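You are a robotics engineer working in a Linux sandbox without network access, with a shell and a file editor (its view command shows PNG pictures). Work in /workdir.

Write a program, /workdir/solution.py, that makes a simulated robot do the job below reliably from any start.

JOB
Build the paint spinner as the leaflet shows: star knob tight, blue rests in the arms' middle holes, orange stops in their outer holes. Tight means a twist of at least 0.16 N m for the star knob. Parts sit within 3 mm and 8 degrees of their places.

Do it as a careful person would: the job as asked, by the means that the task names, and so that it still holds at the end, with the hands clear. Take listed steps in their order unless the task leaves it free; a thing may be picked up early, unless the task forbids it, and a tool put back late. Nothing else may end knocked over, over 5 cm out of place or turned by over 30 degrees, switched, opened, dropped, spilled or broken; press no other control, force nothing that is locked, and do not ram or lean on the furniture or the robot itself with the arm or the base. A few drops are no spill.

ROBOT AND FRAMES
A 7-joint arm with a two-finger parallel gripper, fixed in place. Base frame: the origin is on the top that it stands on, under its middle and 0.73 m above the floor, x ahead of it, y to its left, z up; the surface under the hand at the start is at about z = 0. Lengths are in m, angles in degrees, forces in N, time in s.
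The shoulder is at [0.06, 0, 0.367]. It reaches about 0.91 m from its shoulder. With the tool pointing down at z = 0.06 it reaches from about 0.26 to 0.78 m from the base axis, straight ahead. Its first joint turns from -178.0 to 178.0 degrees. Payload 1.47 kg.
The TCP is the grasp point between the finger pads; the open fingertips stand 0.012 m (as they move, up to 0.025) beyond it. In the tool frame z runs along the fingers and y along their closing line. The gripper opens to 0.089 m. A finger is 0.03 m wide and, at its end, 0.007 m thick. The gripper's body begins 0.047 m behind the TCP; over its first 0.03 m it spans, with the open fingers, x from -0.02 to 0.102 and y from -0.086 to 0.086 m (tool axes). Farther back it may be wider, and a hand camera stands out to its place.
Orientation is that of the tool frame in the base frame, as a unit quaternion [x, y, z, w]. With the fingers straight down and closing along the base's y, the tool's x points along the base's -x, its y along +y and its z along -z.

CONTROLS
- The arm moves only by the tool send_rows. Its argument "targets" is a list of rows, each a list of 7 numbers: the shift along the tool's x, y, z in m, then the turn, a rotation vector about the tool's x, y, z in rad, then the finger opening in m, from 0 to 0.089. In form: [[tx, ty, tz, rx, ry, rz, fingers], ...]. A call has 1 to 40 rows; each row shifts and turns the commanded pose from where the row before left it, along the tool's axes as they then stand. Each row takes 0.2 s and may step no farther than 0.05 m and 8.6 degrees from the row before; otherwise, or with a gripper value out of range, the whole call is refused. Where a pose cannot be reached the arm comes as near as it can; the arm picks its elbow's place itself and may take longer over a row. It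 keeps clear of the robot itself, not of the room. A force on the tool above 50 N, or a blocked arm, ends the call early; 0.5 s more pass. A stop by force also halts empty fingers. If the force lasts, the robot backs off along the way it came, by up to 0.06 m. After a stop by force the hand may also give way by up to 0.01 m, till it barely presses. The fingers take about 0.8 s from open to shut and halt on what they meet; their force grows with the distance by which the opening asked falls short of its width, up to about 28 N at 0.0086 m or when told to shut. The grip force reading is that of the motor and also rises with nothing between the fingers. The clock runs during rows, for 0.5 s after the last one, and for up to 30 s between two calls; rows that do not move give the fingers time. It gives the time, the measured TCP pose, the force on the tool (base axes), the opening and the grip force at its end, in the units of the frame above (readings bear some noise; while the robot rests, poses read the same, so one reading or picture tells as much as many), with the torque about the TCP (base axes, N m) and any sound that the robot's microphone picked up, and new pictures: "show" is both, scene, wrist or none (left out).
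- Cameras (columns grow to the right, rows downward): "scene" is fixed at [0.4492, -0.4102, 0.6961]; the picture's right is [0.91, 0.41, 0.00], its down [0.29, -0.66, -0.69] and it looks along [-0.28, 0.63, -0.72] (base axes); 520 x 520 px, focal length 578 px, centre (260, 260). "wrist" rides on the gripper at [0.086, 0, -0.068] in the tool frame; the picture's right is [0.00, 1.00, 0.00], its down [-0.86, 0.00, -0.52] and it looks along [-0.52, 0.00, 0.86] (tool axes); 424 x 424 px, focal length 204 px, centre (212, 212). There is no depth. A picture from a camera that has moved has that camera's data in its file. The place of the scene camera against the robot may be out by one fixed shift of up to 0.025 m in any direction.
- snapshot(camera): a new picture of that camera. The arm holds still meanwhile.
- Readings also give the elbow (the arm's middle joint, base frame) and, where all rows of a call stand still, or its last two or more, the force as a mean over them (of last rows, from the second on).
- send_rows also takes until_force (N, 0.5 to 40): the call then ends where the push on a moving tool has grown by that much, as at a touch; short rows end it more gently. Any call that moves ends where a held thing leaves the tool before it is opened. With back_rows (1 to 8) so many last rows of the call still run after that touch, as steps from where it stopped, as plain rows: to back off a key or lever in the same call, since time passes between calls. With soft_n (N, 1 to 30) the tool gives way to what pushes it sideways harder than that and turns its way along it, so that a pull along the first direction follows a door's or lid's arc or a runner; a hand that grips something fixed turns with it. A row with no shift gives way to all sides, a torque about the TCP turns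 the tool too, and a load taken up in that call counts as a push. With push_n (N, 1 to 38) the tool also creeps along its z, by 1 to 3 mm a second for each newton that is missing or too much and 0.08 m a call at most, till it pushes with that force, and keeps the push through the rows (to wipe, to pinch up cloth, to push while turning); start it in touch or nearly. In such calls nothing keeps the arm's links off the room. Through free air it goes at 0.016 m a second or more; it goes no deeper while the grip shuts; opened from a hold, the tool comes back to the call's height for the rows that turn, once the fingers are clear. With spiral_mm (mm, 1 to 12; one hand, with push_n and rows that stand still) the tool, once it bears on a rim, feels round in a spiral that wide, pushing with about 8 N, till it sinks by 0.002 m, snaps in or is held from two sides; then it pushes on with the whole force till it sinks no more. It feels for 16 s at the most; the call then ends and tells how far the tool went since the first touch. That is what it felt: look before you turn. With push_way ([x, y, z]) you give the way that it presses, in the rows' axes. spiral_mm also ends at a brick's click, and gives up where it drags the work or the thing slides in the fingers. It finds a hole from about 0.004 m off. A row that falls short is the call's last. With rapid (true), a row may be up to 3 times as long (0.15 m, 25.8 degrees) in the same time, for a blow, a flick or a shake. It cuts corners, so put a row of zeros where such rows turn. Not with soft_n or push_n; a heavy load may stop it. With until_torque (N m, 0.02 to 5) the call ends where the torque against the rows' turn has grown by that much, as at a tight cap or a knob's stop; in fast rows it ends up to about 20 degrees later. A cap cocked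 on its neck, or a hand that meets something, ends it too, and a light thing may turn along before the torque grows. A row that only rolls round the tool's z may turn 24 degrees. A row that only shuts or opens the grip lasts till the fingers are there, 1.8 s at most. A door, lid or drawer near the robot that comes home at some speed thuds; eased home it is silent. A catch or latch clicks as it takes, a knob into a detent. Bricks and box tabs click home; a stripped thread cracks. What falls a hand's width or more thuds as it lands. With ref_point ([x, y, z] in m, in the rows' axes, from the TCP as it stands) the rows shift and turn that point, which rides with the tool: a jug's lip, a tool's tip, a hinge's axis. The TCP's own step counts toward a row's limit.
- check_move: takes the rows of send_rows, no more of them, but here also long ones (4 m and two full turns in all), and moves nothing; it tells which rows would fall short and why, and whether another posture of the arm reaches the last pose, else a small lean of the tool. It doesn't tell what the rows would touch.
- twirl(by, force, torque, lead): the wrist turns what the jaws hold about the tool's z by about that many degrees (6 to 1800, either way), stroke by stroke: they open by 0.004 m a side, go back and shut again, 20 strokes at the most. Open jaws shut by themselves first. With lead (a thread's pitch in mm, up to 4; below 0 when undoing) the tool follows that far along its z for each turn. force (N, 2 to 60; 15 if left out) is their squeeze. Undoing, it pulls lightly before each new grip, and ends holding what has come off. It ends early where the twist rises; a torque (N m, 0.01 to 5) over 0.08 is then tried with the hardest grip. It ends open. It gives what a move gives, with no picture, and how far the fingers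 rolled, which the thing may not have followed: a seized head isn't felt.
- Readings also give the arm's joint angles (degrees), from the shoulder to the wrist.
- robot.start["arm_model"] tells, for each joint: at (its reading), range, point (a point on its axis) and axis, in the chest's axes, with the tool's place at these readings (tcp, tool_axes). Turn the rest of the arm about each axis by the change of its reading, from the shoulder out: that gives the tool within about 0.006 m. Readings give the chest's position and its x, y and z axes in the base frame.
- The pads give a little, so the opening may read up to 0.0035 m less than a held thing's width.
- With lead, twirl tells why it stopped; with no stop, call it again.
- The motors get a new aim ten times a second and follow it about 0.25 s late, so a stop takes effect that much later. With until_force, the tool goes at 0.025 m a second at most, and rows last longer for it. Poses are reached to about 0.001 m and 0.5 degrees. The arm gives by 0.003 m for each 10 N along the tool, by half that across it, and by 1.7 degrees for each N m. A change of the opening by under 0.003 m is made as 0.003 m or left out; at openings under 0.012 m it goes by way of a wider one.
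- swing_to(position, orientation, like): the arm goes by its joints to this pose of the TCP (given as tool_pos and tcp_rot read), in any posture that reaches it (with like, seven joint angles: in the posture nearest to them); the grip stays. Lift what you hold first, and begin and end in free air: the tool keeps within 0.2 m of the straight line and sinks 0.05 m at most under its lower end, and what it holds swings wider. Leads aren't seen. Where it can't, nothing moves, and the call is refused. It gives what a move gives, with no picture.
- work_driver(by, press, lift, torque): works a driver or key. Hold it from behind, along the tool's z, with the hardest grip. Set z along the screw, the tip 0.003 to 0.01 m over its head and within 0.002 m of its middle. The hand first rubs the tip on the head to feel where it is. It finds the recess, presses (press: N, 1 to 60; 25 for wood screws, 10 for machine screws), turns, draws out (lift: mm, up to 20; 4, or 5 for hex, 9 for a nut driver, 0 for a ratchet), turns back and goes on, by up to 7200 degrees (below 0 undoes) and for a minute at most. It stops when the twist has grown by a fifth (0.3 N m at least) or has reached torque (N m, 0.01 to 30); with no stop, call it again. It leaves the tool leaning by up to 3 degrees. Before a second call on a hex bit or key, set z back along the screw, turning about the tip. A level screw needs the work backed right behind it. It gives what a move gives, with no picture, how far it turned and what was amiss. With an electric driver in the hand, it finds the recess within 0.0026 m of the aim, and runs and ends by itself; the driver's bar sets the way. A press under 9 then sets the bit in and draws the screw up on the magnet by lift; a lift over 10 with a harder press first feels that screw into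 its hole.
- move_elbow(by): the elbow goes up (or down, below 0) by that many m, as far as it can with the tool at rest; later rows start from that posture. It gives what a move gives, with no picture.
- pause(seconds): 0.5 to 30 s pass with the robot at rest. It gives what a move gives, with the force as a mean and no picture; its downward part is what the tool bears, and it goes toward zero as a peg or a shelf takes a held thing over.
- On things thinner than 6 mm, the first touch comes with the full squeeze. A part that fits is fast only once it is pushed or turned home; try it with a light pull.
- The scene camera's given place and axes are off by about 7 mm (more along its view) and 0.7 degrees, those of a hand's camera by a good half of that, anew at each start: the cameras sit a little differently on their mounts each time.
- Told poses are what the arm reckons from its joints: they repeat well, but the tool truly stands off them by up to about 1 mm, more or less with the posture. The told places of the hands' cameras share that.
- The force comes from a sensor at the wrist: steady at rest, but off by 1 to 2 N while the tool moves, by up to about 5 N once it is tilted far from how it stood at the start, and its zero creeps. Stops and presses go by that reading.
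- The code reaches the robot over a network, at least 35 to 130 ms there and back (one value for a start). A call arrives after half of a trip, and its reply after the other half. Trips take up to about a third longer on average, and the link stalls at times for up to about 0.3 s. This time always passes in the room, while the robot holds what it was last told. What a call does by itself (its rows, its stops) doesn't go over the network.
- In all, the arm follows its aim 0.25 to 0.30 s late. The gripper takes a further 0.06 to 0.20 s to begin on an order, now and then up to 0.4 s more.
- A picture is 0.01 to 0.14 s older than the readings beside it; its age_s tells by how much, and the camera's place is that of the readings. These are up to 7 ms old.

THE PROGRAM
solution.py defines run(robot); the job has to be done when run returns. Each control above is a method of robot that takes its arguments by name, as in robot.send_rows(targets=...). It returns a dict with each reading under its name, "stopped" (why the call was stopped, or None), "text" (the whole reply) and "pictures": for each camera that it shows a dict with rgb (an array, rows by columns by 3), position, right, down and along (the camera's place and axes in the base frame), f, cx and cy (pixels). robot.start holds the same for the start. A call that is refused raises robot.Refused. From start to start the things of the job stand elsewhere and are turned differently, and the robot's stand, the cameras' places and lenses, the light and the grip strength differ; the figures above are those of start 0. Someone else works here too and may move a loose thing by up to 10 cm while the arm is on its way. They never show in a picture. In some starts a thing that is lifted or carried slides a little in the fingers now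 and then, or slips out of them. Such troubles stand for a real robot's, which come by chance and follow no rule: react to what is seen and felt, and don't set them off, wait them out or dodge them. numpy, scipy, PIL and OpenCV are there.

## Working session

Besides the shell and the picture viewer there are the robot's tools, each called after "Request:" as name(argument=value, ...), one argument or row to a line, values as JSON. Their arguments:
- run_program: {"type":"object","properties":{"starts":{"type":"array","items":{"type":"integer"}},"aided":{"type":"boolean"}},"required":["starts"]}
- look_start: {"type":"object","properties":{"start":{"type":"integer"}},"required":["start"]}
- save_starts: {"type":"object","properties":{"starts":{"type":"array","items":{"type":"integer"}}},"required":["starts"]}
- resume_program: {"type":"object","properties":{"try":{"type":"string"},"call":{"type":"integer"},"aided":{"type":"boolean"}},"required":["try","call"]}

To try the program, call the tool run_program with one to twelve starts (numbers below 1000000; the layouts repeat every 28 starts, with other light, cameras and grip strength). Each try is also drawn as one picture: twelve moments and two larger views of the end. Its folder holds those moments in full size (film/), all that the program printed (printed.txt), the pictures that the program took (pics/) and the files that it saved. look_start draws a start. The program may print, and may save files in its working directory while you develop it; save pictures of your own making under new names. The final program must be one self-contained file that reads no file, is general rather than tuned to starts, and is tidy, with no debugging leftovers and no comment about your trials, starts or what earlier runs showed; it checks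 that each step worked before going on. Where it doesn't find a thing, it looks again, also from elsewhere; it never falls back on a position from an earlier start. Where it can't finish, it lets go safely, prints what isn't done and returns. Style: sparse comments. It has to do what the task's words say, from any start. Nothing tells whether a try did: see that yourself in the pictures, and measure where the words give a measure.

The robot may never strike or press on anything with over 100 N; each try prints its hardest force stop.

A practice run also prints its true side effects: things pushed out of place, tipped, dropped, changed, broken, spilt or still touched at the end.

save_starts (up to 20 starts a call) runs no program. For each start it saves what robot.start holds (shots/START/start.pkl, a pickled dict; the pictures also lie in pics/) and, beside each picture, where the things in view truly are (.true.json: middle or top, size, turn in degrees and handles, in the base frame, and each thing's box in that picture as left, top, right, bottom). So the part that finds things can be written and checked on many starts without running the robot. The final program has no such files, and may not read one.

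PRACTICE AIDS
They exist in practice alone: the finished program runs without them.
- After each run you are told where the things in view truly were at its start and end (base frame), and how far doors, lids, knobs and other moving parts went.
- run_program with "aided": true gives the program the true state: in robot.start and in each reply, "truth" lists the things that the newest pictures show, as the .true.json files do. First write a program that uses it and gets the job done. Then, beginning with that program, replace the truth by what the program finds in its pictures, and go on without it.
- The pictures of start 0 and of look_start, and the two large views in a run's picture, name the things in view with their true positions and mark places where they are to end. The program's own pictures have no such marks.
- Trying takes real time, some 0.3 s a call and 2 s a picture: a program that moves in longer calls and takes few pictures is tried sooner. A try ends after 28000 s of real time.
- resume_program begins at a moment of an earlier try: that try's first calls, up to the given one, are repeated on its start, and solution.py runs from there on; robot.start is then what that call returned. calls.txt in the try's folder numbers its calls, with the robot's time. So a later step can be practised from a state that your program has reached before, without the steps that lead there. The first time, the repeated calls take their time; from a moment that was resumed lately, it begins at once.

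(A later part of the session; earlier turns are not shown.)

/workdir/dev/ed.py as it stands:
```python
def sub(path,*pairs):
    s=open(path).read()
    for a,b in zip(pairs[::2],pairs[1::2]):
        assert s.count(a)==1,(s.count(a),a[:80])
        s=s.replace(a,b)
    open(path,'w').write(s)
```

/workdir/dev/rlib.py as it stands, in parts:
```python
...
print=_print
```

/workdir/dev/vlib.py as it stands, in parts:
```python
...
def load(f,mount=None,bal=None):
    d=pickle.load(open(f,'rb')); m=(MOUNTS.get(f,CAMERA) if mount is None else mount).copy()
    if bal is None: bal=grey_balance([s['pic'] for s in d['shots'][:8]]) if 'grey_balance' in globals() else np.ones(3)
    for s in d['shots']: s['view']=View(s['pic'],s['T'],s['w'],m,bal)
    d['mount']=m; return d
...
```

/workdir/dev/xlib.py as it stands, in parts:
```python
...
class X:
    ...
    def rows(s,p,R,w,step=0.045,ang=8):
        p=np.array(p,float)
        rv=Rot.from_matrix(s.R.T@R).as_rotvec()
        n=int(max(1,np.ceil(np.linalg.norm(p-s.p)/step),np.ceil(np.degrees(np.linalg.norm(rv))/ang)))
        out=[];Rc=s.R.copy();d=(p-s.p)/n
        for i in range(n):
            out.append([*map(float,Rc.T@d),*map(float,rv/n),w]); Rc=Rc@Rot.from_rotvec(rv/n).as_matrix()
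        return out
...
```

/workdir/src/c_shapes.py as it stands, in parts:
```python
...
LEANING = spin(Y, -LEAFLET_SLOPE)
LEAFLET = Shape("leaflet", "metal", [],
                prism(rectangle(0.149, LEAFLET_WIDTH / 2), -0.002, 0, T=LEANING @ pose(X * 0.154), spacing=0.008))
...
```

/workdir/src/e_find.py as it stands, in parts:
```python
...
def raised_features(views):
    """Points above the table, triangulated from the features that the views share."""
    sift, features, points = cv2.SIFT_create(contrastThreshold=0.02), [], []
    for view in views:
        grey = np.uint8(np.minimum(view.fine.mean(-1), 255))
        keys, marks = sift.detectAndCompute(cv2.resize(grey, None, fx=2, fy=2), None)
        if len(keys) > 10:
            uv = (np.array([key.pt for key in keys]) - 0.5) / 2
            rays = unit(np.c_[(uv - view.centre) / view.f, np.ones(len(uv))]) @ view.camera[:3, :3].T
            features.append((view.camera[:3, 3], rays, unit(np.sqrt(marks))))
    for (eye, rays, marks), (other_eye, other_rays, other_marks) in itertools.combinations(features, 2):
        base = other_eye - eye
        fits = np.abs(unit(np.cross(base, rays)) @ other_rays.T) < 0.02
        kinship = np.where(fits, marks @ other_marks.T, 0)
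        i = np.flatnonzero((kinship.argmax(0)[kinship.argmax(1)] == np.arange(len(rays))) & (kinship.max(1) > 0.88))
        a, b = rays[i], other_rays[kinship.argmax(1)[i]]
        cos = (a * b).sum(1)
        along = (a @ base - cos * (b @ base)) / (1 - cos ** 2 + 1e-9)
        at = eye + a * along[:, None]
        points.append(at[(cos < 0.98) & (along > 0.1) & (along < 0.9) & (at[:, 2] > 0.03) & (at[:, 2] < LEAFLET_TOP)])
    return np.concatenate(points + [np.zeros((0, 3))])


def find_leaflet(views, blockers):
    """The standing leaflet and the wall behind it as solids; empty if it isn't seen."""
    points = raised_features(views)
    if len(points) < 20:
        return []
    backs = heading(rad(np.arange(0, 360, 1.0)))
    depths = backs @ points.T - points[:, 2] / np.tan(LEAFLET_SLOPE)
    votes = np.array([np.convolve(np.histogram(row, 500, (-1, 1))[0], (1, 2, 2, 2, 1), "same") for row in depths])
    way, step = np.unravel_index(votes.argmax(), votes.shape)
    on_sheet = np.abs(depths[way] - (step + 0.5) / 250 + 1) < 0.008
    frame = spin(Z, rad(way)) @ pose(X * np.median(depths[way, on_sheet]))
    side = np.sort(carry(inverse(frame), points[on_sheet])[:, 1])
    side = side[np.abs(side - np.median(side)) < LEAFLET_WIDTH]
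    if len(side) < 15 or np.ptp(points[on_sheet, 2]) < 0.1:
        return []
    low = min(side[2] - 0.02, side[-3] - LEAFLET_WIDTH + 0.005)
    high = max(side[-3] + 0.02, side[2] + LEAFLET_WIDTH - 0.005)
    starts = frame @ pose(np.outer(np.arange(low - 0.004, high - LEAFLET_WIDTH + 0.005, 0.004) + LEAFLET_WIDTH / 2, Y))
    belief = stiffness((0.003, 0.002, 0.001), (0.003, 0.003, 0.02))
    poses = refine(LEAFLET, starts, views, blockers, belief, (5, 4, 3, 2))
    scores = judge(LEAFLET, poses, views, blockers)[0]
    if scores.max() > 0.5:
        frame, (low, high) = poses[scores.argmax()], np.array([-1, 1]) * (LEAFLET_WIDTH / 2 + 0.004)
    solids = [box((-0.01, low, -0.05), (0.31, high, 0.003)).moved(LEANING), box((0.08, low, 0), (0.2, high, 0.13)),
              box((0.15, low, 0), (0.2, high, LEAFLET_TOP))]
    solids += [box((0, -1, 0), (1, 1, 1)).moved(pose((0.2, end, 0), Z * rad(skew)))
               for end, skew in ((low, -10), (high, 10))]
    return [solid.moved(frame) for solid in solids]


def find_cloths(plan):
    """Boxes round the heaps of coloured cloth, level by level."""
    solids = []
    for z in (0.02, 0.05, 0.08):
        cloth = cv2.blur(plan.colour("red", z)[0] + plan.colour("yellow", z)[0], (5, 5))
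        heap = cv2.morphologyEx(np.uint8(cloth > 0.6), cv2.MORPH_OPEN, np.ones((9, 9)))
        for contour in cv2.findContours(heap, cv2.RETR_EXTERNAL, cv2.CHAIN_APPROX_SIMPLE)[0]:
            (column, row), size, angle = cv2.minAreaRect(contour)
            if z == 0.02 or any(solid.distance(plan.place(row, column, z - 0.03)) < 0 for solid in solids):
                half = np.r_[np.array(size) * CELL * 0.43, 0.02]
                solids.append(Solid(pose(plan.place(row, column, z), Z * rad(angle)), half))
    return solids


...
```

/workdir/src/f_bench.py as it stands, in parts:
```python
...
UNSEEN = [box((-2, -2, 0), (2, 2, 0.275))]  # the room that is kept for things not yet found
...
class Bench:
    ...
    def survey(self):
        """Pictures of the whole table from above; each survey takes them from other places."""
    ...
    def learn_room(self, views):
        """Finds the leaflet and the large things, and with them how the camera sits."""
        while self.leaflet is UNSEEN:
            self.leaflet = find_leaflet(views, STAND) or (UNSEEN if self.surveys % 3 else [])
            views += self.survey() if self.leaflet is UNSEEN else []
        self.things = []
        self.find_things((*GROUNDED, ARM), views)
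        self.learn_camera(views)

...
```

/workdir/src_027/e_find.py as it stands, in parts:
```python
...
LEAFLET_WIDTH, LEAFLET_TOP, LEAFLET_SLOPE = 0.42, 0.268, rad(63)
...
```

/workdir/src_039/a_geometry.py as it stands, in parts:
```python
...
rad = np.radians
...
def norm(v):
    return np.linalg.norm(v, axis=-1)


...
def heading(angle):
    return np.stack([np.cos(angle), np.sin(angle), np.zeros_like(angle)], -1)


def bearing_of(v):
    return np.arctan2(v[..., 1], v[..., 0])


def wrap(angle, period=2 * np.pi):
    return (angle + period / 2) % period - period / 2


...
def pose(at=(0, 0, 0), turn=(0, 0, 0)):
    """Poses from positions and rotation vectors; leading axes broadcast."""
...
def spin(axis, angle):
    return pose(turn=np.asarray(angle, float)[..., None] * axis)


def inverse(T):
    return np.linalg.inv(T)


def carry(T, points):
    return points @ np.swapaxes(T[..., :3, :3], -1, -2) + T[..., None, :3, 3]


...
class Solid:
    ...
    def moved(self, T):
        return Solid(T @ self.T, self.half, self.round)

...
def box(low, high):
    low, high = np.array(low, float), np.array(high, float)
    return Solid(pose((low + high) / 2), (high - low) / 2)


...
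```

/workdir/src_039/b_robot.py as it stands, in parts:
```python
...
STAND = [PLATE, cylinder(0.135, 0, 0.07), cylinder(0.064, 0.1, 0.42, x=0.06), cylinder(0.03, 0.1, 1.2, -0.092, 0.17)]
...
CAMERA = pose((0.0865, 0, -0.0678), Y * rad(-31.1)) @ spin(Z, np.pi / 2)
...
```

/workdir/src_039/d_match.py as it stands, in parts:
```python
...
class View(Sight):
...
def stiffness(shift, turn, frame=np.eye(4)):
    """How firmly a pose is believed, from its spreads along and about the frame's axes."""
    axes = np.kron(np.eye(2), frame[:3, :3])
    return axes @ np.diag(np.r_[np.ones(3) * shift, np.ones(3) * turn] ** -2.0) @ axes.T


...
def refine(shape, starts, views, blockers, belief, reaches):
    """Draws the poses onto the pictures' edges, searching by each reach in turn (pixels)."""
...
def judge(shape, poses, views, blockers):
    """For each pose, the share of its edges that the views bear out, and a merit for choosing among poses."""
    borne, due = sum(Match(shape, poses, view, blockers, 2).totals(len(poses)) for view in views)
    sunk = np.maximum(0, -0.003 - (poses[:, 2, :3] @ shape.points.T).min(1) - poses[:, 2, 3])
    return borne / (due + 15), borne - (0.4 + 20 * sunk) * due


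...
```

```bash
cd /workdir && export OMP_NUM_THREADS=1 OPENBLAS_NUM_THREADS=1 && python3 - <<'E'
s=open('src/e_find.py').read()
a=s.index('def find_leaflet'); z=s.index('def find_cloths')
s=s[:a]+'''def leaning_planes(points):
    """The frames of the planes that lean like the leaflet and hold most points at most heights, with those points."""
    backs = heading(rad(np.arange(360)))
    for _ in range(4):
        depths = backs @ points.T - points[:, 2] / np.tan(LEAFLET_SLOPE)
        steps, counts = np.int32(250 * depths + 250).clip(0, 499), np.zeros((360, 500, 12), np.float32)
        np.add.at(counts, (np.arange(360)[:, None], steps, np.int32(40 * points[:, 2])), 1)
        votes = np.sqrt(cv2.filter2D(counts, -1, np.float32([[1, 2, 2, 2, 1]]))).sum(-1)
        way, step = np.unravel_index(votes.argmax(), votes.shape)
        on_it = np.abs(depths[way] - (step + 0.5) / 250 + 1) < 0.008
        if on_it.sum() >= 12 and np.ptp(points[on_it, 2]) > 0.07:
            yield spin(Z, rad(way)) @ pose(X * np.median(depths[way, on_it])), points[on_it]
        points = points[~on_it]


def fit_leaflet(frame, points, views, blockers):
    """How well the views bear out the leaflet's outline on a plane, its frame, and where its two ends may be."""
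    side = np.sort(carry(inverse(frame), points)[:, 1])
    side = side[np.abs(side - side[len(side) // 2]) < LEAFLET_WIDTH]
    first, last = np.quantile(side, (2 / len(points), 1 - 2 / len(points)))
    low, high = min(first - 0.02, last - LEAFLET_WIDTH + 0.005), max(last + 0.02, first + LEAFLET_WIDTH - 0.005)
    starts = frame @ pose(np.outer(np.arange(low - 0.004, high - LEAFLET_WIDTH + 0.005, 0.004) + LEAFLET_WIDTH / 2, Y))
    belief = stiffness((0.003, 0.002, 0.001), (0.003, 0.003, 0.02))
    poses = refine(LEAFLET, starts, views, blockers, belief, (5, 4, 3, 2))
    scores = judge(LEAFLET, poses, views, blockers)[0]
    if scores.max() > 0.5:
        return scores.max(), poses[scores.argmax()], np.array([-1, 1]) * (LEAFLET_WIDTH / 2 + 0.004)
    return scores.max(), frame, (low, high)


def find_leaflet(views, blockers):
    """The standing leaflet and the wall behind it as solids; empty if it isn't seen."""
    fits = [fit_leaflet(frame, points, views, blockers) for frame, points in leaning_planes(raised_features(views))]
    if not fits:
        return []
    _, frame, (low, high) = max(fits, key=lambda entry: entry[0] + 0.1 * (entry is fits[0]))
    solids = [box((-0.01, low, -0.05), (0.31, high, 0.003)).moved(LEANING), box((0.08, low, 0), (0.2, high, 0.13)),
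              box((0.15, low, 0), (0.2, high, LEAFLET_TOP))]
    solids += [box((0, -1, 0), (1, 1, 1)).moved(pose((0.2, end, 0), Z * rad(skew)))
               for end, skew in ((low, -10), (high, 10))]
    return [solid.moved(frame) for solid in solids]


'''+s[z:]
s=s.replace('(at[:, 2] > 0.03) & (at[:, 2] < LEAFLET_TOP)])','(at[:, 2] > 0.045) & (at[:, 2] < LEAFLET_TOP)])')
open('src/e_find.py','w').write(s)
E
cat > dev/t72.py <<'E'
exec(open('dev/rlib.py').read())
cases=pickle.load(open('dev/leafcases.pkl','rb')); rows=[]; t0=time.time()
for s,c in sorted(cases.items()):
    views=[View({**p,'rgb':cv2.imdecode(p['rgb'],1)},T,w,CAMERA,c['balance']) for p,T,w in c['shots']]
    P=c['points']; P=P[P[:,2]>0.045]; mid,yaw=c['truth']; row=[]
    for frame,pts in leaning_planes(P):
        sc,F,(lo,hi)=fit_leaflet(frame,pts,views,STAND)
        loc=carry(inverse(F),np.array([mid]))[0]; d=loc[0]-loc[2]/np.tan(LEAFLET_SLOPE); da=wrap(np.degrees(bearing_of(F[:3,0]))-yaw-90,360)
        good=abs(d)<0.04 and abs(da)<10
        row.append((int(good),len(pts),round(float(sc),2))+((round(d*1000),round(da),round((loc[1]-0.21-lo)*1000),round((hi-loc[1]-0.21)*1000)) if good and not row else ()))
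    rows.append((s,row))
print(time.time()-t0)
rows.sort(key=lambda r:r[1][0][2])
for r in rows[:14]: print(r)
print('first right',sum(r[0][0] for _,r in rows),len(rows),'false scores',sorted([x[2] for _,r in rows for x in r if not x[0]])[-6:])
e=np.array([r[0][3:] for _,r in rows if r[0][0]]); print(e.min(0),np.median(e,0),e.max(0))
E
timeout 570 python3 dev/t72.py | sed 's/, /,/g'
```

```text
49.25078248977661
(60,[(1,118,0.39,32,0,29,31),(0,24,0.09),(0,21,0.09),(0,19,0.08)])
(72,[(1,58,0.41,25,-2,31,154),(0,23,0.14),(0,13,0.06),(0,12,0.07)])
(4,[(1,74,0.42,21,-1,13,25)])
(42,[(1,56,0.43,23,-1,64,29)])
(87,[(1,65,0.44,32,1,10,88),(0,34,0.08),(0,17,0.07),(0,19,0.07)])
(22,[(1,106,0.46,32,0,44,7),(0,25,0.17),(0,18,0.11),(0,19,0.11)])
(30,[(1,74,0.47,35,0,77,30)])
(38,[(1,92,0.48,14,-1,53,-1)])
(80,[(1,100,0.49,34,0,45,29),(0,14,0.09),(0,12,0.08)])
(86,[(1,77,0.49,14,0,2,30)])
(14,[(1,97,0.5,29,0,42,35),(0,18,0.07),(0,16,0.07),(0,16,0.11)])
(77,[(1,83,0.5,26,0,3,5),(0,14,0.07),(0,12,0.05)])
(85,[(1,135,0.5,20,0,7,1),(0,20,0.09),(0,19,0.13),(1,18,0.22)])
(43,[(1,104,0.51,27,0,0,8),(0,20,0.06),(0,15,0.11)])
first right 57 57 false scores [0.14,0.15,0.16,0.17,0.18,0.25]
[14 -2  0 -1] [22.  0.  4.  5.] [ 35   1  77 154]
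```

```bash
cd /workdir && export OMP_NUM_THREADS=1 OPENBLAS_NUM_THREADS=1 && python3 - <<'E'
exec(open('dev/ed.py').read())
s=open('src/e_find.py').read()
a=s.index('def find_leaflet'); z=s.index('def find_cloths')
s=s[:a]+'''def find_leaflet(views, blockers, least=0.3):
    """The standing leaflet and the wall behind it as solids; empty if it isn't seen."""
    for frame, points in leaning_planes(raised_features(views)):
        score, frame, (low, high) = fit_leaflet(frame, points, views, blockers)
        if score >= least:
            solids = [box((-0.01, low, -0.05), (0.31, high, 0.003)).moved(LEANING),
                      box((0.08, low, 0), (0.2, high, 0.13)), box((0.15, low, 0), (0.2, high, LEAFLET_TOP))]
            solids += [box((0, -1, 0), (1, 1, 1)).moved(pose((0.2, end, 0), Z * rad(skew)))
                       for end, skew in ((low, -10), (high, 10))]
            return [solid.moved(frame) for solid in solids]
    return []


'''+s[z:]
open('src/e_find.py','w').write(s)
sub('src/f_bench.py','''        while self.leaflet is UNSEEN:
            self.leaflet = find_leaflet(views, STAND) or (UNSEEN if self.surveys % 3 else [])
            views += self.survey() if self.leaflet is UNSEEN else []
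        self.things = []
''','''        while not (leaflet := find_leaflet(views, STAND)) and self.surveys % 3:
            views += self.survey()
        if leaflet or self.leaflet is UNSEEN:
            self.leaflet = leaflet or find_leaflet(views, STAND, 0)
        self.things = []
''')
E
python3 - <<'E'
exec(open('dev/rlib.py').read())
print(list(leaning_planes(np.zeros((0,3)))), len(list(leaning_planes(np.random.rand(300,3)*0.26))))
c=pickle.load(open('dev/leafcases.pkl','rb'))[87]
views=[View({**p,'rgb':cv2.imdecode(p['rgb'],1)},T,w,CAMERA,c['balance']) for p,T,w in c['shots']]
print([(s.T[:3,3]*1000).round() for s in find_leaflet(views,STAND)[:1]], find_leaflet(views[-2:],STAND), len(find_leaflet(views[-2:],STAND,0)))
E
awk 'length>120' src/*.py | wc -l; dev/mk.sh "STOP_AT=1500"; rm dev/armcases.pkl; df -h /workdir | tail -1
```

```text
[] 4
[array([ 565., -311.,  118.])] [] 0
0
/dev/vda        252G  7.5G   74G  10% /
```

Request:
run_program(
  starts=[87,88,89,90,91,92,93,94,95,96,97,98],
  aided=true,
)

```text
start 87: the program ran to its end; ended at 1025 s after 612 calls; force stops 0; side effects: none; picture: runs/043_start87/film.png
truly, at the start (base frame, m): spinner foot middle [0.29, -0.43, 0.043], turned -90.0 degrees; thrust bearing middle [0.217, -0.221, 0.013], turned -94.0 degrees; spinner hub middle [0.297, -0.224, 0.024], turned -94.0 degrees; spinner arm middle [0.316, -0.102, 0.015], turned -4.0 degrees; spinner arm middle [0.312, -0.158, 0.015], turned -4.0 degrees; blue canvas rest middle [0.087, -0.602, 0.011], turned 84.0 degrees; blue canvas rest middle [0.25, -0.609, 0.027], turned -97.0 degrees; blue canvas rest middle [0.298, -0.615, 0.027], turned -97.0 degrees; blue canvas rest middle [0.345, -0.621, 0.027], turned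 -97.0 degrees; orange canvas stop middle [0.196, -0.653, 0.034], turned -97.0 degrees; orange canvas stop middle [0.244, -0.659, 0.034], turned -97.0 degrees; orange canvas stop middle [0.291, -0.665, 0.034], turned -97.0 degrees; orange canvas stop middle [0.408, -0.615, 0.008], turned -92.0 degrees; star knob middle [0.404, -0.268, 0.02], turned 59.0 degrees
truly, at the end (base frame, m): spinner foot middle [0.29, -0.43, 0.043], turned -90.0 degrees; spinner hub middle [0.29, -0.43, 0.052], turned -90.0 degrees; spinner arm middle [0.29, -0.43, 0.065], turned -90.0 degrees; spinner arm middle [0.29, -0.43, 0.065], turned 1.0 degrees; blue canvas rest middle [0.29, -0.51, 0.077], turned -177.0 degrees; blue canvas rest middle [0.211, -0.431, 0.077], turned -18.0 degrees; blue canvas rest middle [0.37, -0.429, 0.077], turned -24.0 degrees; blue canvas rest middle [0.289, -0.351, 0.077], turned -123.0 degrees; orange canvas stop middle [0.18, -0.431, 0.084], turned 2.0 degrees; orange canvas stop middle [0.401, -0.429, 0.084], turned -15.0 degrees; orange canvas stop middle [0.289, -0.321, 0.084], turned -132.0 degrees; orange canvas stop middle [0.29, -0.541, 0.084], turned -28.0 degrees; star knob middle [0.29, -0.43, 0.085], turned 33.0 degrees; spinner parts board middle [0.311, -0.17, 0.004], turned -94.0 degrees; spinner leaflet middle [0.581, -0.349, 0.133], turned -87.0 degrees; peg board middle [0.271, -0.637, 0.011], turned -97.0 degrees
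Trying again: the orange stop does not go in
The paint spinner is built.
END calls 612 pictures 106

start 88: the program ran to its end; ended at 871 s after 519 calls; force stops 0; side effects: none; picture: runs/043_start88/film.png
truly, at the start (base frame, m): spinner foot middle [0.226, 0.184, 0.043], turned -45.0 degrees; thrust bearing middle [0.045, 0.26, 0.013], turned -45.0 degrees; spinner hub middle [0.129, 0.335, 0.024], turned 7.0 degrees; spinner arm middle [0.019, 0.412, 0.015], turned 45.0 degrees; spinner arm middle [0.059, 0.373, 0.015], turned 45.0 degrees; blue canvas rest middle [0.339, -0.098, 0.017], turned 175.0 degrees; blue canvas rest middle [0.387, -0.05, 0.017], turned 50.0 degrees; blue canvas rest middle [0.462, 0.029, 0.012], turned -126.0 degrees; blue canvas rest middle [0.397, 0.086, 0.027], turned -45.0 degrees; orange canvas stop middle [0.331, -0.051, 0.034], turned -45.0 degrees; orange canvas stop middle [0.365, -0.017, 0.034], turned -45.0 degrees; orange canvas stop middle [0.399, 0.017, 0.034], turned -45.0 degrees; orange canvas stop middle [0.417, 0.117, 0.024], turned -60.0 degrees; star knob middle [0.195, 0.399, 0.02], turned -170.0 degrees; spinner parts board middle [0.067, 0.364, 0.004], turned -45.0 degrees; spinner leaflet middle [0.46, 0.377, 0.133], turned -46.0 degrees
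truly, at the end (base frame, m): spinner foot middle [0.258, 0.215, 0.043], turned -45.0 degrees; spinner hub middle [0.258, 0.215, 0.052], turned -30.0 degrees; spinner arm middle [0.258, 0.216, 0.065], turned 60.0 degrees; spinner arm middle [0.258, 0.215, 0.065], turned -30.0 degrees; blue canvas rest middle [0.297, 0.285, 0.077], turned -74.0 degrees; blue canvas rest middle [0.189, 0.255, 0.077], turned -120.0 degrees; blue canvas rest middle [0.327, 0.176, 0.077], turned -2.0 degrees; blue canvas rest middle [0.219, 0.146, 0.077], turned -3.0 degrees; orange canvas stop middle [0.313, 0.312, 0.084], turned 14.0 degrees; orange canvas stop middle [0.353, 0.16, 0.084], turned -72.0 degrees; orange canvas stop middle [0.163, 0.27, 0.084], turned 102.0 degrees; orange canvas stop middle [0.204, 0.12, 0.084], turned -30.0 degrees; star knob middle [0.258, 0.215, 0.085], turned 171.0 degrees; spinner leaflet middle [0.46, 0.377, 0.133], turned -46.0 degrees; spinner parts board middle [0.067, 0.364, 0.004], turned -45.0 degrees; peg board middle [0.364, 0.017, 0.011], turned -45.0 degrees
The paint spinner is built.
END calls 519 pictures 101

start 89: the program ran to its end; ended at 1238 s after 740 calls; force stops 0; side effects: none; picture: runs/043_start89/film.png
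truly, at the start (base frame, m): spinner foot middle [0.226, 0.184, 0.043], turned -45.0 degrees; spinner hub middle [0.124, 0.343, 0.024], turned 99.0 degrees; spinner arm middle [0.025, 0.424, 0.015], turned 32.0 degrees; spinner arm middle [0.055, 0.377, 0.015], turned 32.0 degrees; blue canvas rest middle [0.262, 0.007, 0.017], turned 179.0 degrees; blue canvas rest middle [0.33, 0.018, 0.027], turned -45.0 degrees; blue canvas rest middle [0.363, 0.052, 0.027], turned -45.0 degrees; blue canvas rest middle [0.375, 0.125, 0.017], turned -142.0 degrees; orange canvas stop middle [0.331, -0.051, 0.034], turned -45.0 degrees; orange canvas stop middle [0.365, -0.017, 0.034], turned -45.0 degrees; orange canvas stop middle [0.399, 0.017, 0.034], turned -45.0 degrees; orange canvas stop middle [0.431, 0.109, 0.024], turned -68.0 degrees; star knob middle [0.223, 0.37, 0.02], turned 27.0 degrees; spinner leaflet middle [0.457, 0.367, 0.133], turned -45.0 degrees; peg board middle [0.364, 0.018, 0.011], turned -45.0 degrees; spinner parts board middle [0.061, 0.366, 0.004], turned -58.0 degrees
truly, at the end (base frame, m): spinner foot middle [0.246, 0.201, 0.043], turned -54.0 degrees; spinner hub middle [0.246, 0.201, 0.052], turned -34.0 degrees; spinner arm middle [0.246, 0.201, 0.065], turned -124.0 degrees; spinner arm middle [0.246, 0.201, 0.065], turned -34.0 degrees; blue canvas rest middle [0.201, 0.135, 0.077], turned -62.0 degrees; blue canvas rest middle [0.312, 0.156, 0.077], turned -76.0 degrees; blue canvas rest middle [0.18, 0.245, 0.077], turned -41.0 degrees; blue canvas rest middle [0.291, 0.267, 0.077], turned -70.0 degrees; orange canvas stop middle [0.308, 0.292, 0.084], turned 10.0 degrees; orange canvas stop middle [0.184, 0.11, 0.084], turned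 -124.0 degrees; orange canvas stop middle [0.337, 0.14, 0.084], turned -86.0 degrees; orange canvas stop middle [0.154, 0.262, 0.084], turned 65.0 degrees; star knob middle [0.246, 0.201, 0.085], turned -41.0 degrees; peg board middle [0.364, 0.017, 0.011], turned -45.0 degrees; spinner leaflet middle [0.457, 0.367, 0.133], turned -45.0 degrees; spinner parts board middle [0.061, 0.366, 0.004], turned -58.0 degrees
Trying again: the arm stopped on its way: the held thing left the tool; the commanded pose is now the measured one
Trying again: the arm stopped on its way: stopped in row 1: the held thing left the tool; the commanded pose is now the measured one
Trying again: no way to take the orange stop
Trying again: the arm stopped on its way: stopped in row 12: the held thing left the tool; the commanded pose is now the measured one
The paint spinner is built.
END calls 740 pictures 170

start 90: the program ran to its end; ended at 899 s after 538 calls; force stops 0; side effects: none; picture: runs/043_start90/film.png
truly, at the start (base frame, m): spinner foot middle [0.226, 0.184, 0.043], turned -45.0 degrees; spinner hub middle [0.099, 0.316, 0.024], turned -3.0 degrees; spinner arm middle [0.054, 0.467, 0.015], turned 40.0 degrees; spinner arm middle [0.059, 0.372, 0.015], turned 33.0 degrees; blue canvas rest middle [0.338, -0.099, 0.017], turned -163.0 degrees; blue canvas rest middle [0.33, 0.018, 0.027], turned -45.0 degrees; blue canvas rest middle [0.363, 0.052, 0.027], turned -45.0 degrees; blue canvas rest middle [0.47, 0.027, 0.017], turned -42.0 degrees; orange canvas stop middle [0.331, -0.051, 0.034], turned -45.0 degrees; orange canvas stop middle [0.365, -0.017, 0.034], turned -45.0 degrees; orange canvas stop middle [0.399, 0.017, 0.034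], turned -45.0 degrees; orange canvas stop middle [0.451, 0.074, 0.032], turned 124.0 degrees; star knob middle [0.204, 0.35, 0.02], turned -74.0 degrees; spinner leaflet middle [0.398, 0.433, 0.133], turned -46.0 degrees; peg board middle [0.364, 0.018, 0.011], turned -45.0 degrees
truly, at the end (base frame, m): spinner foot middle [0.257, 0.215, 0.043], turned -48.0 degrees; spinner hub middle [0.257, 0.215, 0.052], turned -38.0 degrees; spinner arm middle [0.257, 0.215, 0.065], turned 52.0 degrees; spinner arm middle [0.257, 0.215, 0.065], turned -38.0 degrees; blue canvas rest middle [0.306, 0.277, 0.077], turned -68.0 degrees; blue canvas rest middle [0.194, 0.264, 0.077], turned 104.0 degrees; blue canvas rest middle [0.207, 0.152, 0.077], turned 28.0 degrees; blue canvas rest middle [0.32, 0.166, 0.077], turned 158.0 degrees; orange canvas stop middle [0.325, 0.301, 0.084], turned 6.0 degrees; orange canvas stop middle [0.343, 0.148, 0.084], turned -77.0 degrees; orange canvas stop middle [0.17, 0.283, 0.084], turned 89.0 degrees; orange canvas stop middle [0.188, 0.129, 0.084], turned 158.0 degrees; star knob middle [0.257, 0.215, 0.085], turned -85.0 degrees; spinner leaflet middle [0.398, 0.433, 0.133], turned -46.0 degrees; spinner parts board middle [0.065, 0.362, 0.004], turned -57.0 degrees; peg board middle [0.364, 0.018, 0.011], turned -45.0 degrees
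Trying again: the arm stopped on its way: stopped in row 3: the held thing left the tool; the commanded pose is now the measured one
The paint spinner is built.
END calls 538 pictures 108

start 91: the program ran to its end; ended at 939 s after 549 calls; force stops 0; side effects: none; picture: runs/043_start91/film.png
truly, at the start (base frame, m): spinner foot middle [0.29, 0.02, 0.043], turned -90.0 degrees; thrust bearing middle [0.215, 0.202, 0.013], turned -90.0 degrees; spinner hub middle [0.295, 0.205, 0.024], turned -90.0 degrees; spinner arm middle [0.305, 0.328, 0.015], turned 0.0 degrees; spinner arm middle [0.305, 0.272, 0.015], turned 0.0 degrees; blue canvas rest middle [0.156, -0.177, 0.011], turned 70.0 degrees; blue canvas rest middle [0.244, -0.17, 0.027], turned -89.0 degrees; blue canvas rest middle [0.292, -0.169, 0.027], turned -89.0 degrees; blue canvas rest middle [0.351, -0.14, 0.025], turned 48.0 degrees; orange canvas stop middle [0.197, -0.221, 0.034], turned -89.0 degrees; orange canvas stop middle [0.245, -0.22, 0.034], turned -89.0 degrees; orange canvas stop middle [0.293, -0.219, 0.034], turned -89.0 degrees; orange canvas stop middle [0.341, -0.218, 0.034], turned -89.0 degrees; star knob middle [0.443, 0.193, 0.02], turned -111.0 degrees; spinner parts board middle [0.305, 0.26, 0.004], turned -90.0 degrees; yellow t-shirt middle [0.368, 0.494, 0.031], its own corners (two of the hem, then the upper outer ends) [[0.357, 0.526, 0.009], [0.35, 0.5, 0.001], [0.282, 0.436, 0.001], [0.468, 0.522, 0.002]], the middle of its top edge [0.385, 0.451, 0.002], 21% lying open
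truly, at the end (base frame, m): spinner foot middle [0.29, 0.02, 0.043], turned -90.0 degrees; spinner hub middle [0.29, 0.02, 0.052], turned -131.0 degrees; spinner arm middle [0.29, 0.02, 0.065], turned 139.0 degrees; spinner arm middle [0.29, 0.02, 0.065], turned -131.0 degrees; blue canvas rest middle [0.35, -0.032, 0.077], turned 116.0 degrees; blue canvas rest middle [0.343, 0.08, 0.077], turned 10.0 degrees; blue canvas rest middle [0.23, 0.073, 0.077], turned -44.0 degrees; blue canvas rest middle [0.238, -0.04, 0.077], turned 67.0 degrees; orange canvas stop middle [0.362, 0.103, 0.084], turned 15.0 degrees; orange canvas stop middle [0.373, -0.052, 0.084], turned -87.0 degrees; orange canvas stop middle [0.218, -0.062, 0.084], turned -26.0 degrees; orange canvas stop middle [0.207, 0.092, 0.084], turned -65.0 degrees; star knob middle [0.29, 0.02, 0.085], turned -133.0 degrees; spinner leaflet middle [0.609, -0.008, 0.133], turned -89.0 degrees; spinner parts board middle [0.305, 0.26, 0.004], turned -90.0 degrees; peg board middle [0.269, -0.194, 0.011], turned -89.0 degrees
The paint spinner is built.
END calls 549 pictures 97

start 92: the program ran to its end; ended at 852 s after 484 calls; force stops 0; side effects: none; picture: runs/043_start92/film.png
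truly, at the start (base frame, m): spinner foot middle [0.226, 0.184, 0.043], turned -45.0 degrees; thrust bearing middle [0.045, 0.26, 0.013], turned -45.0 degrees; spinner hub middle [0.138, 0.305, 0.024], turned 164.0 degrees; spinner arm middle [0.019, 0.412, 0.015], turned 45.0 degrees; spinner arm middle [0.059, 0.373, 0.015], turned 45.0 degrees; blue canvas rest middle [0.272, 0.006, 0.025], turned -69.0 degrees; blue canvas rest middle [0.333, 0.023, 0.027], turned -47.0 degrees; blue canvas rest middle [0.367, 0.056, 0.027], turned -47.0 degrees; blue canvas rest middle [0.402, 0.089, 0.027], turned -47.0 degrees; orange canvas stop middle [0.332, -0.046, 0.034], turned -47.0 degrees; orange canvas stop middle [0.367, -0.013, 0.034], turned -47.0 degrees; orange canvas stop middle [0.402, 0.02, 0.034], turned -47.0 degrees; orange canvas stop middle [0.449, 0.112, 0.011], turned 128.0 degrees; star knob middle [0.185, 0.434, 0.02], turned -55.0 degrees; spinner leaflet middle [0.492, 0.295, 0.133], turned -52.0 degrees; peg board middle [0.367, 0.021, 0.011], turned -47.0 degrees
truly, at the end (base frame, m): spinner foot middle [0.251, 0.21, 0.043], turned -48.0 degrees; spinner hub middle [0.251, 0.211, 0.052], turned 149.0 degrees; spinner arm middle [0.251, 0.211, 0.065], turned 59.0 degrees; spinner arm middle [0.251, 0.211, 0.065], turned -31.0 degrees; blue canvas rest middle [0.319, 0.169, 0.077], turned -62.0 degrees; blue canvas rest middle [0.292, 0.279, 0.077], turned 23.0 degrees; blue canvas rest middle [0.211, 0.142, 0.077], turned 27.0 degrees; blue canvas rest middle [0.183, 0.252, 0.077], turned 87.0 degrees; orange canvas stop middle [0.307, 0.305, 0.084], turned 18.0 degrees; orange canvas stop middle [0.157, 0.268, 0.084], turned 108.0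 degrees; orange canvas stop middle [0.196, 0.116, 0.084], turned 5.0 degrees; orange canvas stop middle [0.345, 0.153, 0.084], turned 14.0 degrees; star knob middle [0.251, 0.21, 0.085], turned -88.0 degrees; spinner leaflet middle [0.492, 0.295, 0.133], turned -52.0 degrees; peg board middle [0.367, 0.021, 0.011], turned -47.0 degrees; spinner parts board middle [0.067, 0.364, 0.004], turned -45.0 degrees
The paint spinner is built.
END calls 484 pictures 95

start 93: the program ran to its end; ended at 909 s after 522 calls; force stops 0; side effects: none; picture: runs/043_start93/film.png
truly, at the start (base frame, m): spinner foot middle [0.226, 0.184, 0.043], turned -45.0 degrees; thrust bearing middle [0.136, 0.351, 0.013], turned 7.0 degrees; spinner hub middle [0.093, 0.303, 0.024], turned -43.0 degrees; spinner arm middle [0.004, 0.436, 0.014], turned -129.0 degrees; spinner arm middle [0.051, 0.356, 0.015], turned 47.0 degrees; blue canvas rest middle [0.278, -0.059, 0.017], turned 1.0 degrees; blue canvas rest middle [0.325, 0.025, 0.027], turned -49.0 degrees; blue canvas rest middle [0.361, 0.057, 0.027], turned -49.0 degrees; blue canvas rest middle [0.397, 0.088, 0.027], turned -49.0 degrees; orange canvas stop middle [0.321, -0.044, 0.034], turned -49.0 degrees; orange canvas stop middle [0.357, -0.012, 0.034], turned -49.0 degrees; orange canvas stop middle [0.394, 0.019, 0.034], turned -49.0 degrees; orange canvas stop middle [0.44, 0.078, 0.032], turned -129.0 degrees; star knob middle [0.184, 0.398, 0.02], turned -133.0 degrees; peg board middle [0.359, 0.022, 0.011], turned -49.0 degrees; red tea towel middle [0.56, -0.097, 0.019], its own corners [[0.561, -0.046, 0.001], [0.475, -0.085, 0.024], [0.479, -0.14, 0.003], [0.655, -0.185, 0.001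]], 33% lying open
truly, at the end (base frame, m): spinner foot middle [0.258, 0.208, 0.043], turned -45.0 degrees; spinner hub middle [0.259, 0.208, 0.052], turned -120.0 degrees; spinner arm middle [0.258, 0.208, 0.065], turned -120.0 degrees; spinner arm middle [0.259, 0.208, 0.065], turned -30.0 degrees; blue canvas rest middle [0.329, 0.168, 0.077], turned -55.0 degrees; blue canvas rest middle [0.189, 0.248, 0.077], turned 111.0 degrees; blue canvas rest middle [0.218, 0.138, 0.077], turned 24.0 degrees; blue canvas rest middle [0.298, 0.277, 0.077], turned 15.0 degrees; orange canvas stop middle [0.314, 0.303, 0.084], turned 23.0 degrees; orange canvas stop middle [0.355, 0.153, 0.084], turned -74.0 degrees; orange canvas stop middle [0.164, 0.262, 0.084], turned 96.0 degrees; orange canvas stop middle [0.204, 0.112, 0.084], turned -84.0 degrees; star knob middle [0.258, 0.208, 0.085], turned 36.0 degrees; peg board middle [0.359, 0.022, 0.011], turned -49.0 degrees; spinner leaflet middle [0.408, 0.409, 0.133], turned -52.0 degrees; spinner parts board middle [0.06, 0.348, 0.004], turned -43.0 degrees
The paint spinner is built.
END calls 522 pictures 103

start 94: the program ran to its end; ended at 914 s after 527 calls; force stops 0; side effects: none; picture: runs/043_start94/film.png
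truly, at the start (base frame, m): spinner foot middle [0.226, 0.184, 0.043], turned -45.0 degrees; spinner hub middle [0.099, 0.318, 0.024], turned -45.0 degrees; spinner arm middle [0.019, 0.412, 0.015], turned 45.0 degrees; spinner arm middle [0.059, 0.373, 0.015], turned 45.0 degrees; blue canvas rest middle [0.26, -0.003, 0.017], turned 145.0 degrees; blue canvas rest middle [0.331, 0.015, 0.027], turned -41.0 degrees; blue canvas rest middle [0.363, 0.051, 0.027], turned -41.0 degrees; blue canvas rest middle [0.385, 0.188, 0.011], turned 11.0 degrees; orange canvas stop middle [0.338, -0.054, 0.034], turned -41.0 degrees; orange canvas stop middle [0.369, -0.018, 0.034], turned -41.0 degrees; orange canvas stop middle [0.4, 0.018, 0.034], turned -41.0 degrees; orange canvas stop middle [0.432, 0.055, 0.034], turned -41.0 degrees; star knob middle [0.187, 0.431, 0.02], turned -116.0 degrees; spinner leaflet middle [0.397, 0.436, 0.133], turned -44.0 degrees; peg board middle [0.366, 0.016, 0.011], turned -41.0 degrees
truly, at the end (base frame, m): spinner foot middle [0.27, 0.195, 0.043], turned -47.0 degrees; spinner hub middle [0.27, 0.194, 0.052], turned -41.0 degrees; spinner arm middle [0.27, 0.195, 0.065], turned 49.0 degrees; spinner arm middle [0.27, 0.194, 0.065], turned -41.0 degrees; blue canvas rest middle [0.218, 0.134, 0.077], turned 178.0 degrees; blue canvas rest middle [0.33, 0.142, 0.077], turned -86.0 degrees; blue canvas rest middle [0.323, 0.255, 0.077], turned 35.0 degrees; blue canvas rest middle [0.21, 0.247, 0.077], turned 27.0 degrees; orange canvas stop middle [0.343, 0.277, 0.084], turned 3.0 degrees; orange canvas stop middle [0.353, 0.122, 0.084], turned -79.0 degrees; orange canvas stop middle [0.188, 0.267, 0.084], turned 90.0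 degrees; orange canvas stop middle [0.198, 0.112, 0.084], turned 6.0 degrees; star knob middle [0.27, 0.195, 0.085], turned -161.0 degrees; spinner leaflet middle [0.397, 0.436, 0.133], turned -44.0 degrees; peg board middle [0.366, 0.017, 0.011], turned -41.0 degrees; spinner parts board middle [0.067, 0.364, 0.004], turned -45.0 degrees
The paint spinner is built.
END calls 527 pictures 100

start 95: the program ran to its end; ended at 891 s after 526 calls; force stops 0; side effects: none; picture: runs/043_start95/film.png
truly, at the start (base frame, m): spinner foot middle [0.226, 0.184, 0.043], turned -45.0 degrees; thrust bearing middle [0.047, 0.279, 0.013], turned 43.0 degrees; spinner hub middle [0.086, 0.322, 0.024], turned -43.0 degrees; spinner arm middle [0.003, 0.414, 0.015], turned 47.0 degrees; spinner arm middle [0.044, 0.375, 0.015], turned 47.0 degrees; blue canvas rest middle [0.253, 0.017, 0.011], turned 66.0 degrees; blue canvas rest middle [0.33, 0.018, 0.027], turned -45.0 degrees; blue canvas rest middle [0.363, 0.052, 0.027], turned -45.0 degrees; blue canvas rest middle [0.367, 0.104, 0.017], turned 140.0 degrees; orange canvas stop middle [0.331, -0.051, 0.034], turned -45.0 degrees; orange canvas stop middle [0.365, -0.017, 0.034], turned -45.0 degrees; orange canvas stop middle [0.399, 0.017, 0.034], turned -45.0 degrees; orange canvas stop middle [0.428, 0.117, 0.024], turned -16.0 degrees; star knob middle [0.151, 0.349, 0.02], turned -78.0 degrees; spinner leaflet middle [0.41, 0.392, 0.133], turned -49.0 degrees; peg board middle [0.364, 0.018, 0.011], turned -45.0 degrees
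truly, at the end (base frame, m): spinner foot middle [0.243, 0.213, 0.043], turned -45.0 degrees; spinner hub middle [0.242, 0.213, 0.052], turned -29.0 degrees; spinner arm middle [0.243, 0.213, 0.065], turned 62.0 degrees; spinner arm middle [0.243, 0.213, 0.065], turned -28.0 degrees; blue canvas rest middle [0.313, 0.176, 0.077], turned 91.0 degrees; blue canvas rest middle [0.28, 0.284, 0.077], turned 29.0 degrees; blue canvas rest middle [0.172, 0.25, 0.077], turned 116.0 degrees; blue canvas rest middle [0.205, 0.143, 0.077], turned -125.0 degrees; orange canvas stop middle [0.294, 0.31, 0.084], turned 21.0 degrees; orange canvas stop middle [0.34, 0.162, 0.084], turned -79.0 degrees; orange canvas stop middle [0.146, 0.264, 0.084], turned 98.0 degrees; orange canvas stop middle [0.191, 0.116, 0.084], turned 31.0 degrees; star knob middle [0.243, 0.213, 0.085], turned 98.0 degrees; spinner leaflet middle [0.41, 0.392, 0.133], turned -49.0 degrees; peg board middle [0.364, 0.018, 0.011], turned -45.0 degrees; spinner parts board middle [0.053, 0.367, 0.004], turned -43.0 degrees
The paint spinner is built.
END calls 526 pictures 100

start 96: the program ran to its end; ended at 897 s after 523 calls; force stops 0; side effects: none; picture: runs/043_start96/film.png
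truly, at the start (base frame, m): spinner foot middle [0.226, 0.184, 0.043], turned -45.0 degrees; thrust bearing middle [0.022, 0.278, 0.013], turned -54.0 degrees; spinner hub middle [0.085, 0.328, 0.024], turned -54.0 degrees; spinner arm middle [0.02, 0.433, 0.015], turned 36.0 degrees; spinner arm middle [0.053, 0.388, 0.015], turned 36.0 degrees; blue canvas rest middle [0.317, -0.081, 0.017], turned 45.0 degrees; blue canvas rest middle [0.333, 0.024, 0.027], turned -38.0 degrees; blue canvas rest middle [0.431, -0.085, 0.011], turned 47.0 degrees; blue canvas rest middle [0.388, 0.135, 0.025], turned -50.0 degrees; orange canvas stop middle [0.343, -0.045, 0.034], turned -38.0 degrees; orange canvas stop middle [0.372, -0.007, 0.034], turned -38.0 degrees; orange canvas stop middle [0.402, 0.031, 0.034], turned -38.0 degrees; orange canvas stop middle [0.431, 0.069, 0.034], turned -38.0 degrees; star knob middle [0.173, 0.394, 0.02], turned -123.0 degrees; spinner parts board middle [0.06, 0.378, 0.004], turned -54.0 degrees; spinner leaflet middle [0.432, 0.423, 0.133], turned -44.0 degrees
truly, at the end (base frame, m): spinner foot middle [0.249, 0.223, 0.043], turned -47.0 degrees; spinner hub middle [0.249, 0.223, 0.052], turned -111.0 degrees; spinner arm middle [0.249, 0.223, 0.065], turned 69.0 degrees; spinner arm middle [0.249, 0.223, 0.065], turned -21.0 degrees; blue canvas rest middle [0.278, 0.297, 0.077], turned 81.0 degrees; blue canvas rest middle [0.175, 0.252, 0.077], turned -48.0 degrees; blue canvas rest middle [0.323, 0.195, 0.077], turned 105.0 degrees; blue canvas rest middle [0.221, 0.148, 0.077], turned -84.0 degrees; orange canvas stop middle [0.288, 0.325, 0.084], turned 47.0 degrees; orange canvas stop middle [0.352, 0.184, 0.084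], turned -55.0 degrees; orange canvas stop middle [0.146, 0.262, 0.084], turned 111.0 degrees; orange canvas stop middle [0.209, 0.12, 0.084], turned 21.0 degrees; star knob middle [0.249, 0.223, 0.085], turned -145.0 degrees; peg board middle [0.367, 0.028, 0.011], turned -38.0 degrees; spinner parts board middle [0.06, 0.378, 0.004], turned -54.0 degrees; spinner leaflet middle [0.432, 0.423, 0.133], turned -44.0 degrees
The paint spinner is built.
END calls 523 pictures 98

start 97: the program ran to its end; ended at 973 s after 586 calls; force stops 0; side effects: none; picture: runs/043_start97/film.png
truly, at the start (base frame, m): spinner foot middle [0.438, -0.028, 0.043], turned -45.0 degrees; thrust bearing middle [0.247, 0.052, 0.013], turned -45.0 degrees; spinner hub middle [0.317, 0.099, 0.024], turned -149.0 degrees; spinner arm middle [0.251, 0.253, 0.015], turned -139.0 degrees; spinner arm middle [0.261, 0.165, 0.015], turned 45.0 degrees; blue canvas rest middle [0.477, -0.218, 0.025], turned -112.0 degrees; blue canvas rest middle [0.542, -0.194, 0.027], turned -45.0 degrees; blue canvas rest middle [0.576, -0.16, 0.027], turned -45.0 degrees; blue canvas rest middle [0.585, -0.08, 0.014], turned -99.0 degrees; orange canvas stop middle [0.543, -0.263, 0.034], turned -45.0 degrees; orange canvas stop middle [0.577, -0.229, 0.034], turned -45.0 degrees; orange canvas stop middle [0.611, -0.195, 0.034], turned -45.0 degrees; orange canvas stop middle [0.645, -0.161, 0.034], turned -45.0 degrees; star knob middle [0.429, 0.225, 0.017], turned 137.0 degrees; spinner leaflet middle [0.704, 0.145, 0.133], turned -49.0 degrees; spinner parts board middle [0.269, 0.157, 0.004], turned -45.0 degrees
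truly, at the end (base frame, m): spinner foot middle [0.438, -0.028, 0.043], turned -45.0 degrees; spinner hub middle [0.439, -0.028, 0.052], turned -174.0 degrees; spinner arm middle [0.438, -0.028, 0.065], turned -174.0 degrees; spinner arm middle [0.438, -0.028, 0.065], turned -84.0 degrees; blue canvas rest middle [0.359, -0.037, 0.077], turned -78.0 degrees; blue canvas rest middle [0.517, -0.02, 0.077], turned -14.0 degrees; blue canvas rest middle [0.43, 0.052, 0.077], turned 71.0 degrees; blue canvas rest middle [0.447, -0.107, 0.077], turned 139.0 degrees; orange canvas stop middle [0.548, -0.017, 0.084], turned -35.0 degrees; orange canvas stop middle [0.45, -0.137, 0.084], turned -150.0 degrees; orange canvas stop middle [0.427, 0.081, 0.084], turned 52.0 degrees; orange canvas stop middle [0.328, -0.04, 0.084], turned -40.0 degrees; star knob middle [0.438, -0.028, 0.085], turned -8.0 degrees; spinner parts board middle [0.269, 0.157, 0.004], turned -45.0 degrees; spinner leaflet middle [0.704, 0.145, 0.133], turned -49.0 degrees; peg board middle [0.576, -0.194, 0.011], turned -45.0 degrees
The paint spinner is built.
END calls 586 pictures 102

start 98: the program ran to its end; ended at 894 s after 527 calls; force stops 0; side effects: none; picture: runs/043_start98/film.png
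truly, at the start (base frame, m): spinner foot middle [0.226, 0.184, 0.043], turned -45.0 degrees; thrust bearing middle [0.181, 0.445, 0.011], turned 157.0 degrees; spinner hub middle [0.07, 0.334, 0.024], turned -44.0 degrees; spinner arm middle [-0.011, 0.427, 0.015], turned 46.0 degrees; spinner arm middle [0.029, 0.388, 0.015], turned 46.0 degrees; blue canvas rest middle [0.243, -0.023, 0.017], turned -94.0 degrees; blue canvas rest middle [0.33, 0.018, 0.027], turned -45.0 degrees; blue canvas rest middle [0.445, 0.004, 0.017], turned -78.0 degrees; blue canvas rest middle [0.397, 0.086, 0.027], turned -45.0 degrees; orange canvas stop middle [0.331, -0.051, 0.034], turned -45.0 degrees; orange canvas stop middle [0.365, -0.017, 0.034], turned -45.0 degrees; orange canvas stop middle [0.399, 0.017, 0.034], turned -45.0 degrees; orange canvas stop middle [0.455, 0.091, 0.01], turned -48.0 degrees; star knob middle [0.134, 0.398, 0.02], turned -44.0 degrees; spinner leaflet middle [0.477, 0.33, 0.133], turned -55.0 degrees; peg board middle [0.364, 0.018, 0.011], turned -45.0 degrees
truly, at the end (base frame, m): spinner foot middle [0.258, 0.216, 0.043], turned -45.0 degrees; spinner hub middle [0.258, 0.216, 0.052], turned -120.0 degrees; spinner arm middle [0.258, 0.216, 0.065], turned 60.0 degrees; spinner arm middle [0.258, 0.216, 0.065], turned -30.0 degrees; blue canvas rest middle [0.217, 0.147, 0.077], turned -62.0 degrees; blue canvas rest middle [0.327, 0.176, 0.077], turned -64.0 degrees; blue canvas rest middle [0.298, 0.285, 0.077], turned -22.0 degrees; blue canvas rest middle [0.189, 0.256, 0.077], turned 101.0 degrees; orange canvas stop middle [0.312, 0.311, 0.084], turned 15.0 degrees; orange canvas stop middle [0.162, 0.271, 0.084], turned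 104.0 degrees; orange canvas stop middle [0.202, 0.121, 0.084], turned 15.0 degrees; orange canvas stop middle [0.353, 0.162, 0.084], turned 89.0 degrees; star knob middle [0.258, 0.216, 0.085], turned -69.0 degrees; spinner leaflet middle [0.477, 0.33, 0.133], turned -55.0 degrees; spinner parts board middle [0.038, 0.38, 0.004], turned -44.0 degrees; peg board middle [0.364, 0.018, 0.011], turned -45.0 degrees
The paint spinner is built.
END calls 527 pictures 101
```

```bash
cd /workdir && cat > dev/audit.py <<'E'
import sys,re,glob,numpy as np
for f in sorted(glob.glob(f'runs/{sys.argv[1]}_start*/log.txt')):
    out=[]; held=None
    for l in open(f):
        n=re.match(r'\[(\d+)',l); n=n[1] if n else ''
        m=re.search(r'  grasp (.*?) tool',l)
        if m: held=m[1].split()[-1]
        m=re.search(r'  (identify|seat|in hand|confirm) (.*?)err \[(.*?)\] tilt (\d+)/(\d+)',l)
        if m:
            e=np.linalg.norm([float(x) for x in m[3].split()]); w=m[2].split(); sc=float(w[-1]) if w else 1
            dt=abs(int(m[4])-int(m[5])); 
            if 'bearing' in l or (held=='bearing' and m[1]!='identify'): dt=min(dt,180-dt)
            if (e>3.5 or dt>12) and sc>0.33 and not(m[1]=='seat' and 'arm' in l and e<3.5): out.append(f'{n} {m[1]} {" ".join(w)} e{e:.0f} t{m[4]}/{m[5]}')
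        m=re.search(r'  lower False (\S+)',l)
        if m: out.append(f'{n} {held}:{m[1]}')
        if l.startswith('>>> Trying'): out.append('TA '+l[18:62].strip())
        if 'REFUSED' in l: out.append('REF')
        m=re.search(r'stock (\{.+?\}) leaf',l)
        if m and m[1]!='{}': out.append(n+' stock '+m[1])
    if out: print(f.split('start')[1].split('/')[0],'|','; '.join(out))
E
python3 dev/audit.py 042 | cut -c1-500; python3 dev/audit.py 043 | cut -c1-900
```

```text
77 | TA the hub is not where it was; 407 stop:7.2
79 | 514 stop:5.5; 527 stop:5.3
80 | TA the fingers missed the bearing; TA the bearing is not where it was
81 | 22 identify arm 3 0.43 e4 t180/180; 29 identify arm 3 0.57 e4 t0/0
82 | 382 rest:7.7; REF; 439 stop:6.0; 452 stop:6.0
83 | 24 identify arm 3 0.65 e4 t180/180; 30 identify arm 3 0.50 e6 t0/0; REF
84 | 442 stop:6.2
85 | 24 identify arm 3 0.45 e4 t180/180; 30 identify arm 3 0.55 e4 t0/0
86 | 27 identify arm 3 0.49 e4 t4/0; REF
87 | TA the foot is not to be seen; TA the foot is not to be seen; TA the foot is not to be seen; TA the foot is not to be seen; TA the foot is not to be seen; TA the foot is not to be seen; TA the foot is not to be seen; TA the foot is not to be seen; TA the foot is not to be seen; TA the foot is not to be seen; TA the foot is not to be seen; TA the foot is not to be seen; TA the foot is not to be seen; TA the foot is not to be seen; TA the foot is not to be seen; TA the foot is not to be seen;
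87 | 28 identify arm 3 0.53 e4 t0/0; 32 identify foot 2 0.41 e4 t0/0; REF; 430 stop:6.6; 444 stop:6.1; 457 stop:5.2; 466 stop:6.9; 479 stop:6.5; 492 stop:6.7; TA the orange stop does not go in
89 | TA the arm stopped on its way: the held thing l; TA the arm stopped on its way: stopped in row 1; TA the arm stopped on its way: the held thing l; TA no way to take the orange stop; REF; TA the arm stopped on its way: stopped in row 1
90 | TA the arm stopped on its way: stopped in row 3
91 | 22 identify arm 3 0.45 e5 t180/180; 137 hub:35.1
92 | REF
94 | 22 identify arm 3 0.46 e4 t180/180; REF
95 | REF; REF
96 | 297 rest:7.4; 484 stop:5.8; 497 stop:5.4
97 | REF; REF; REF; 486 stop:5.5; 500 stop:5.1
98 | REF
```

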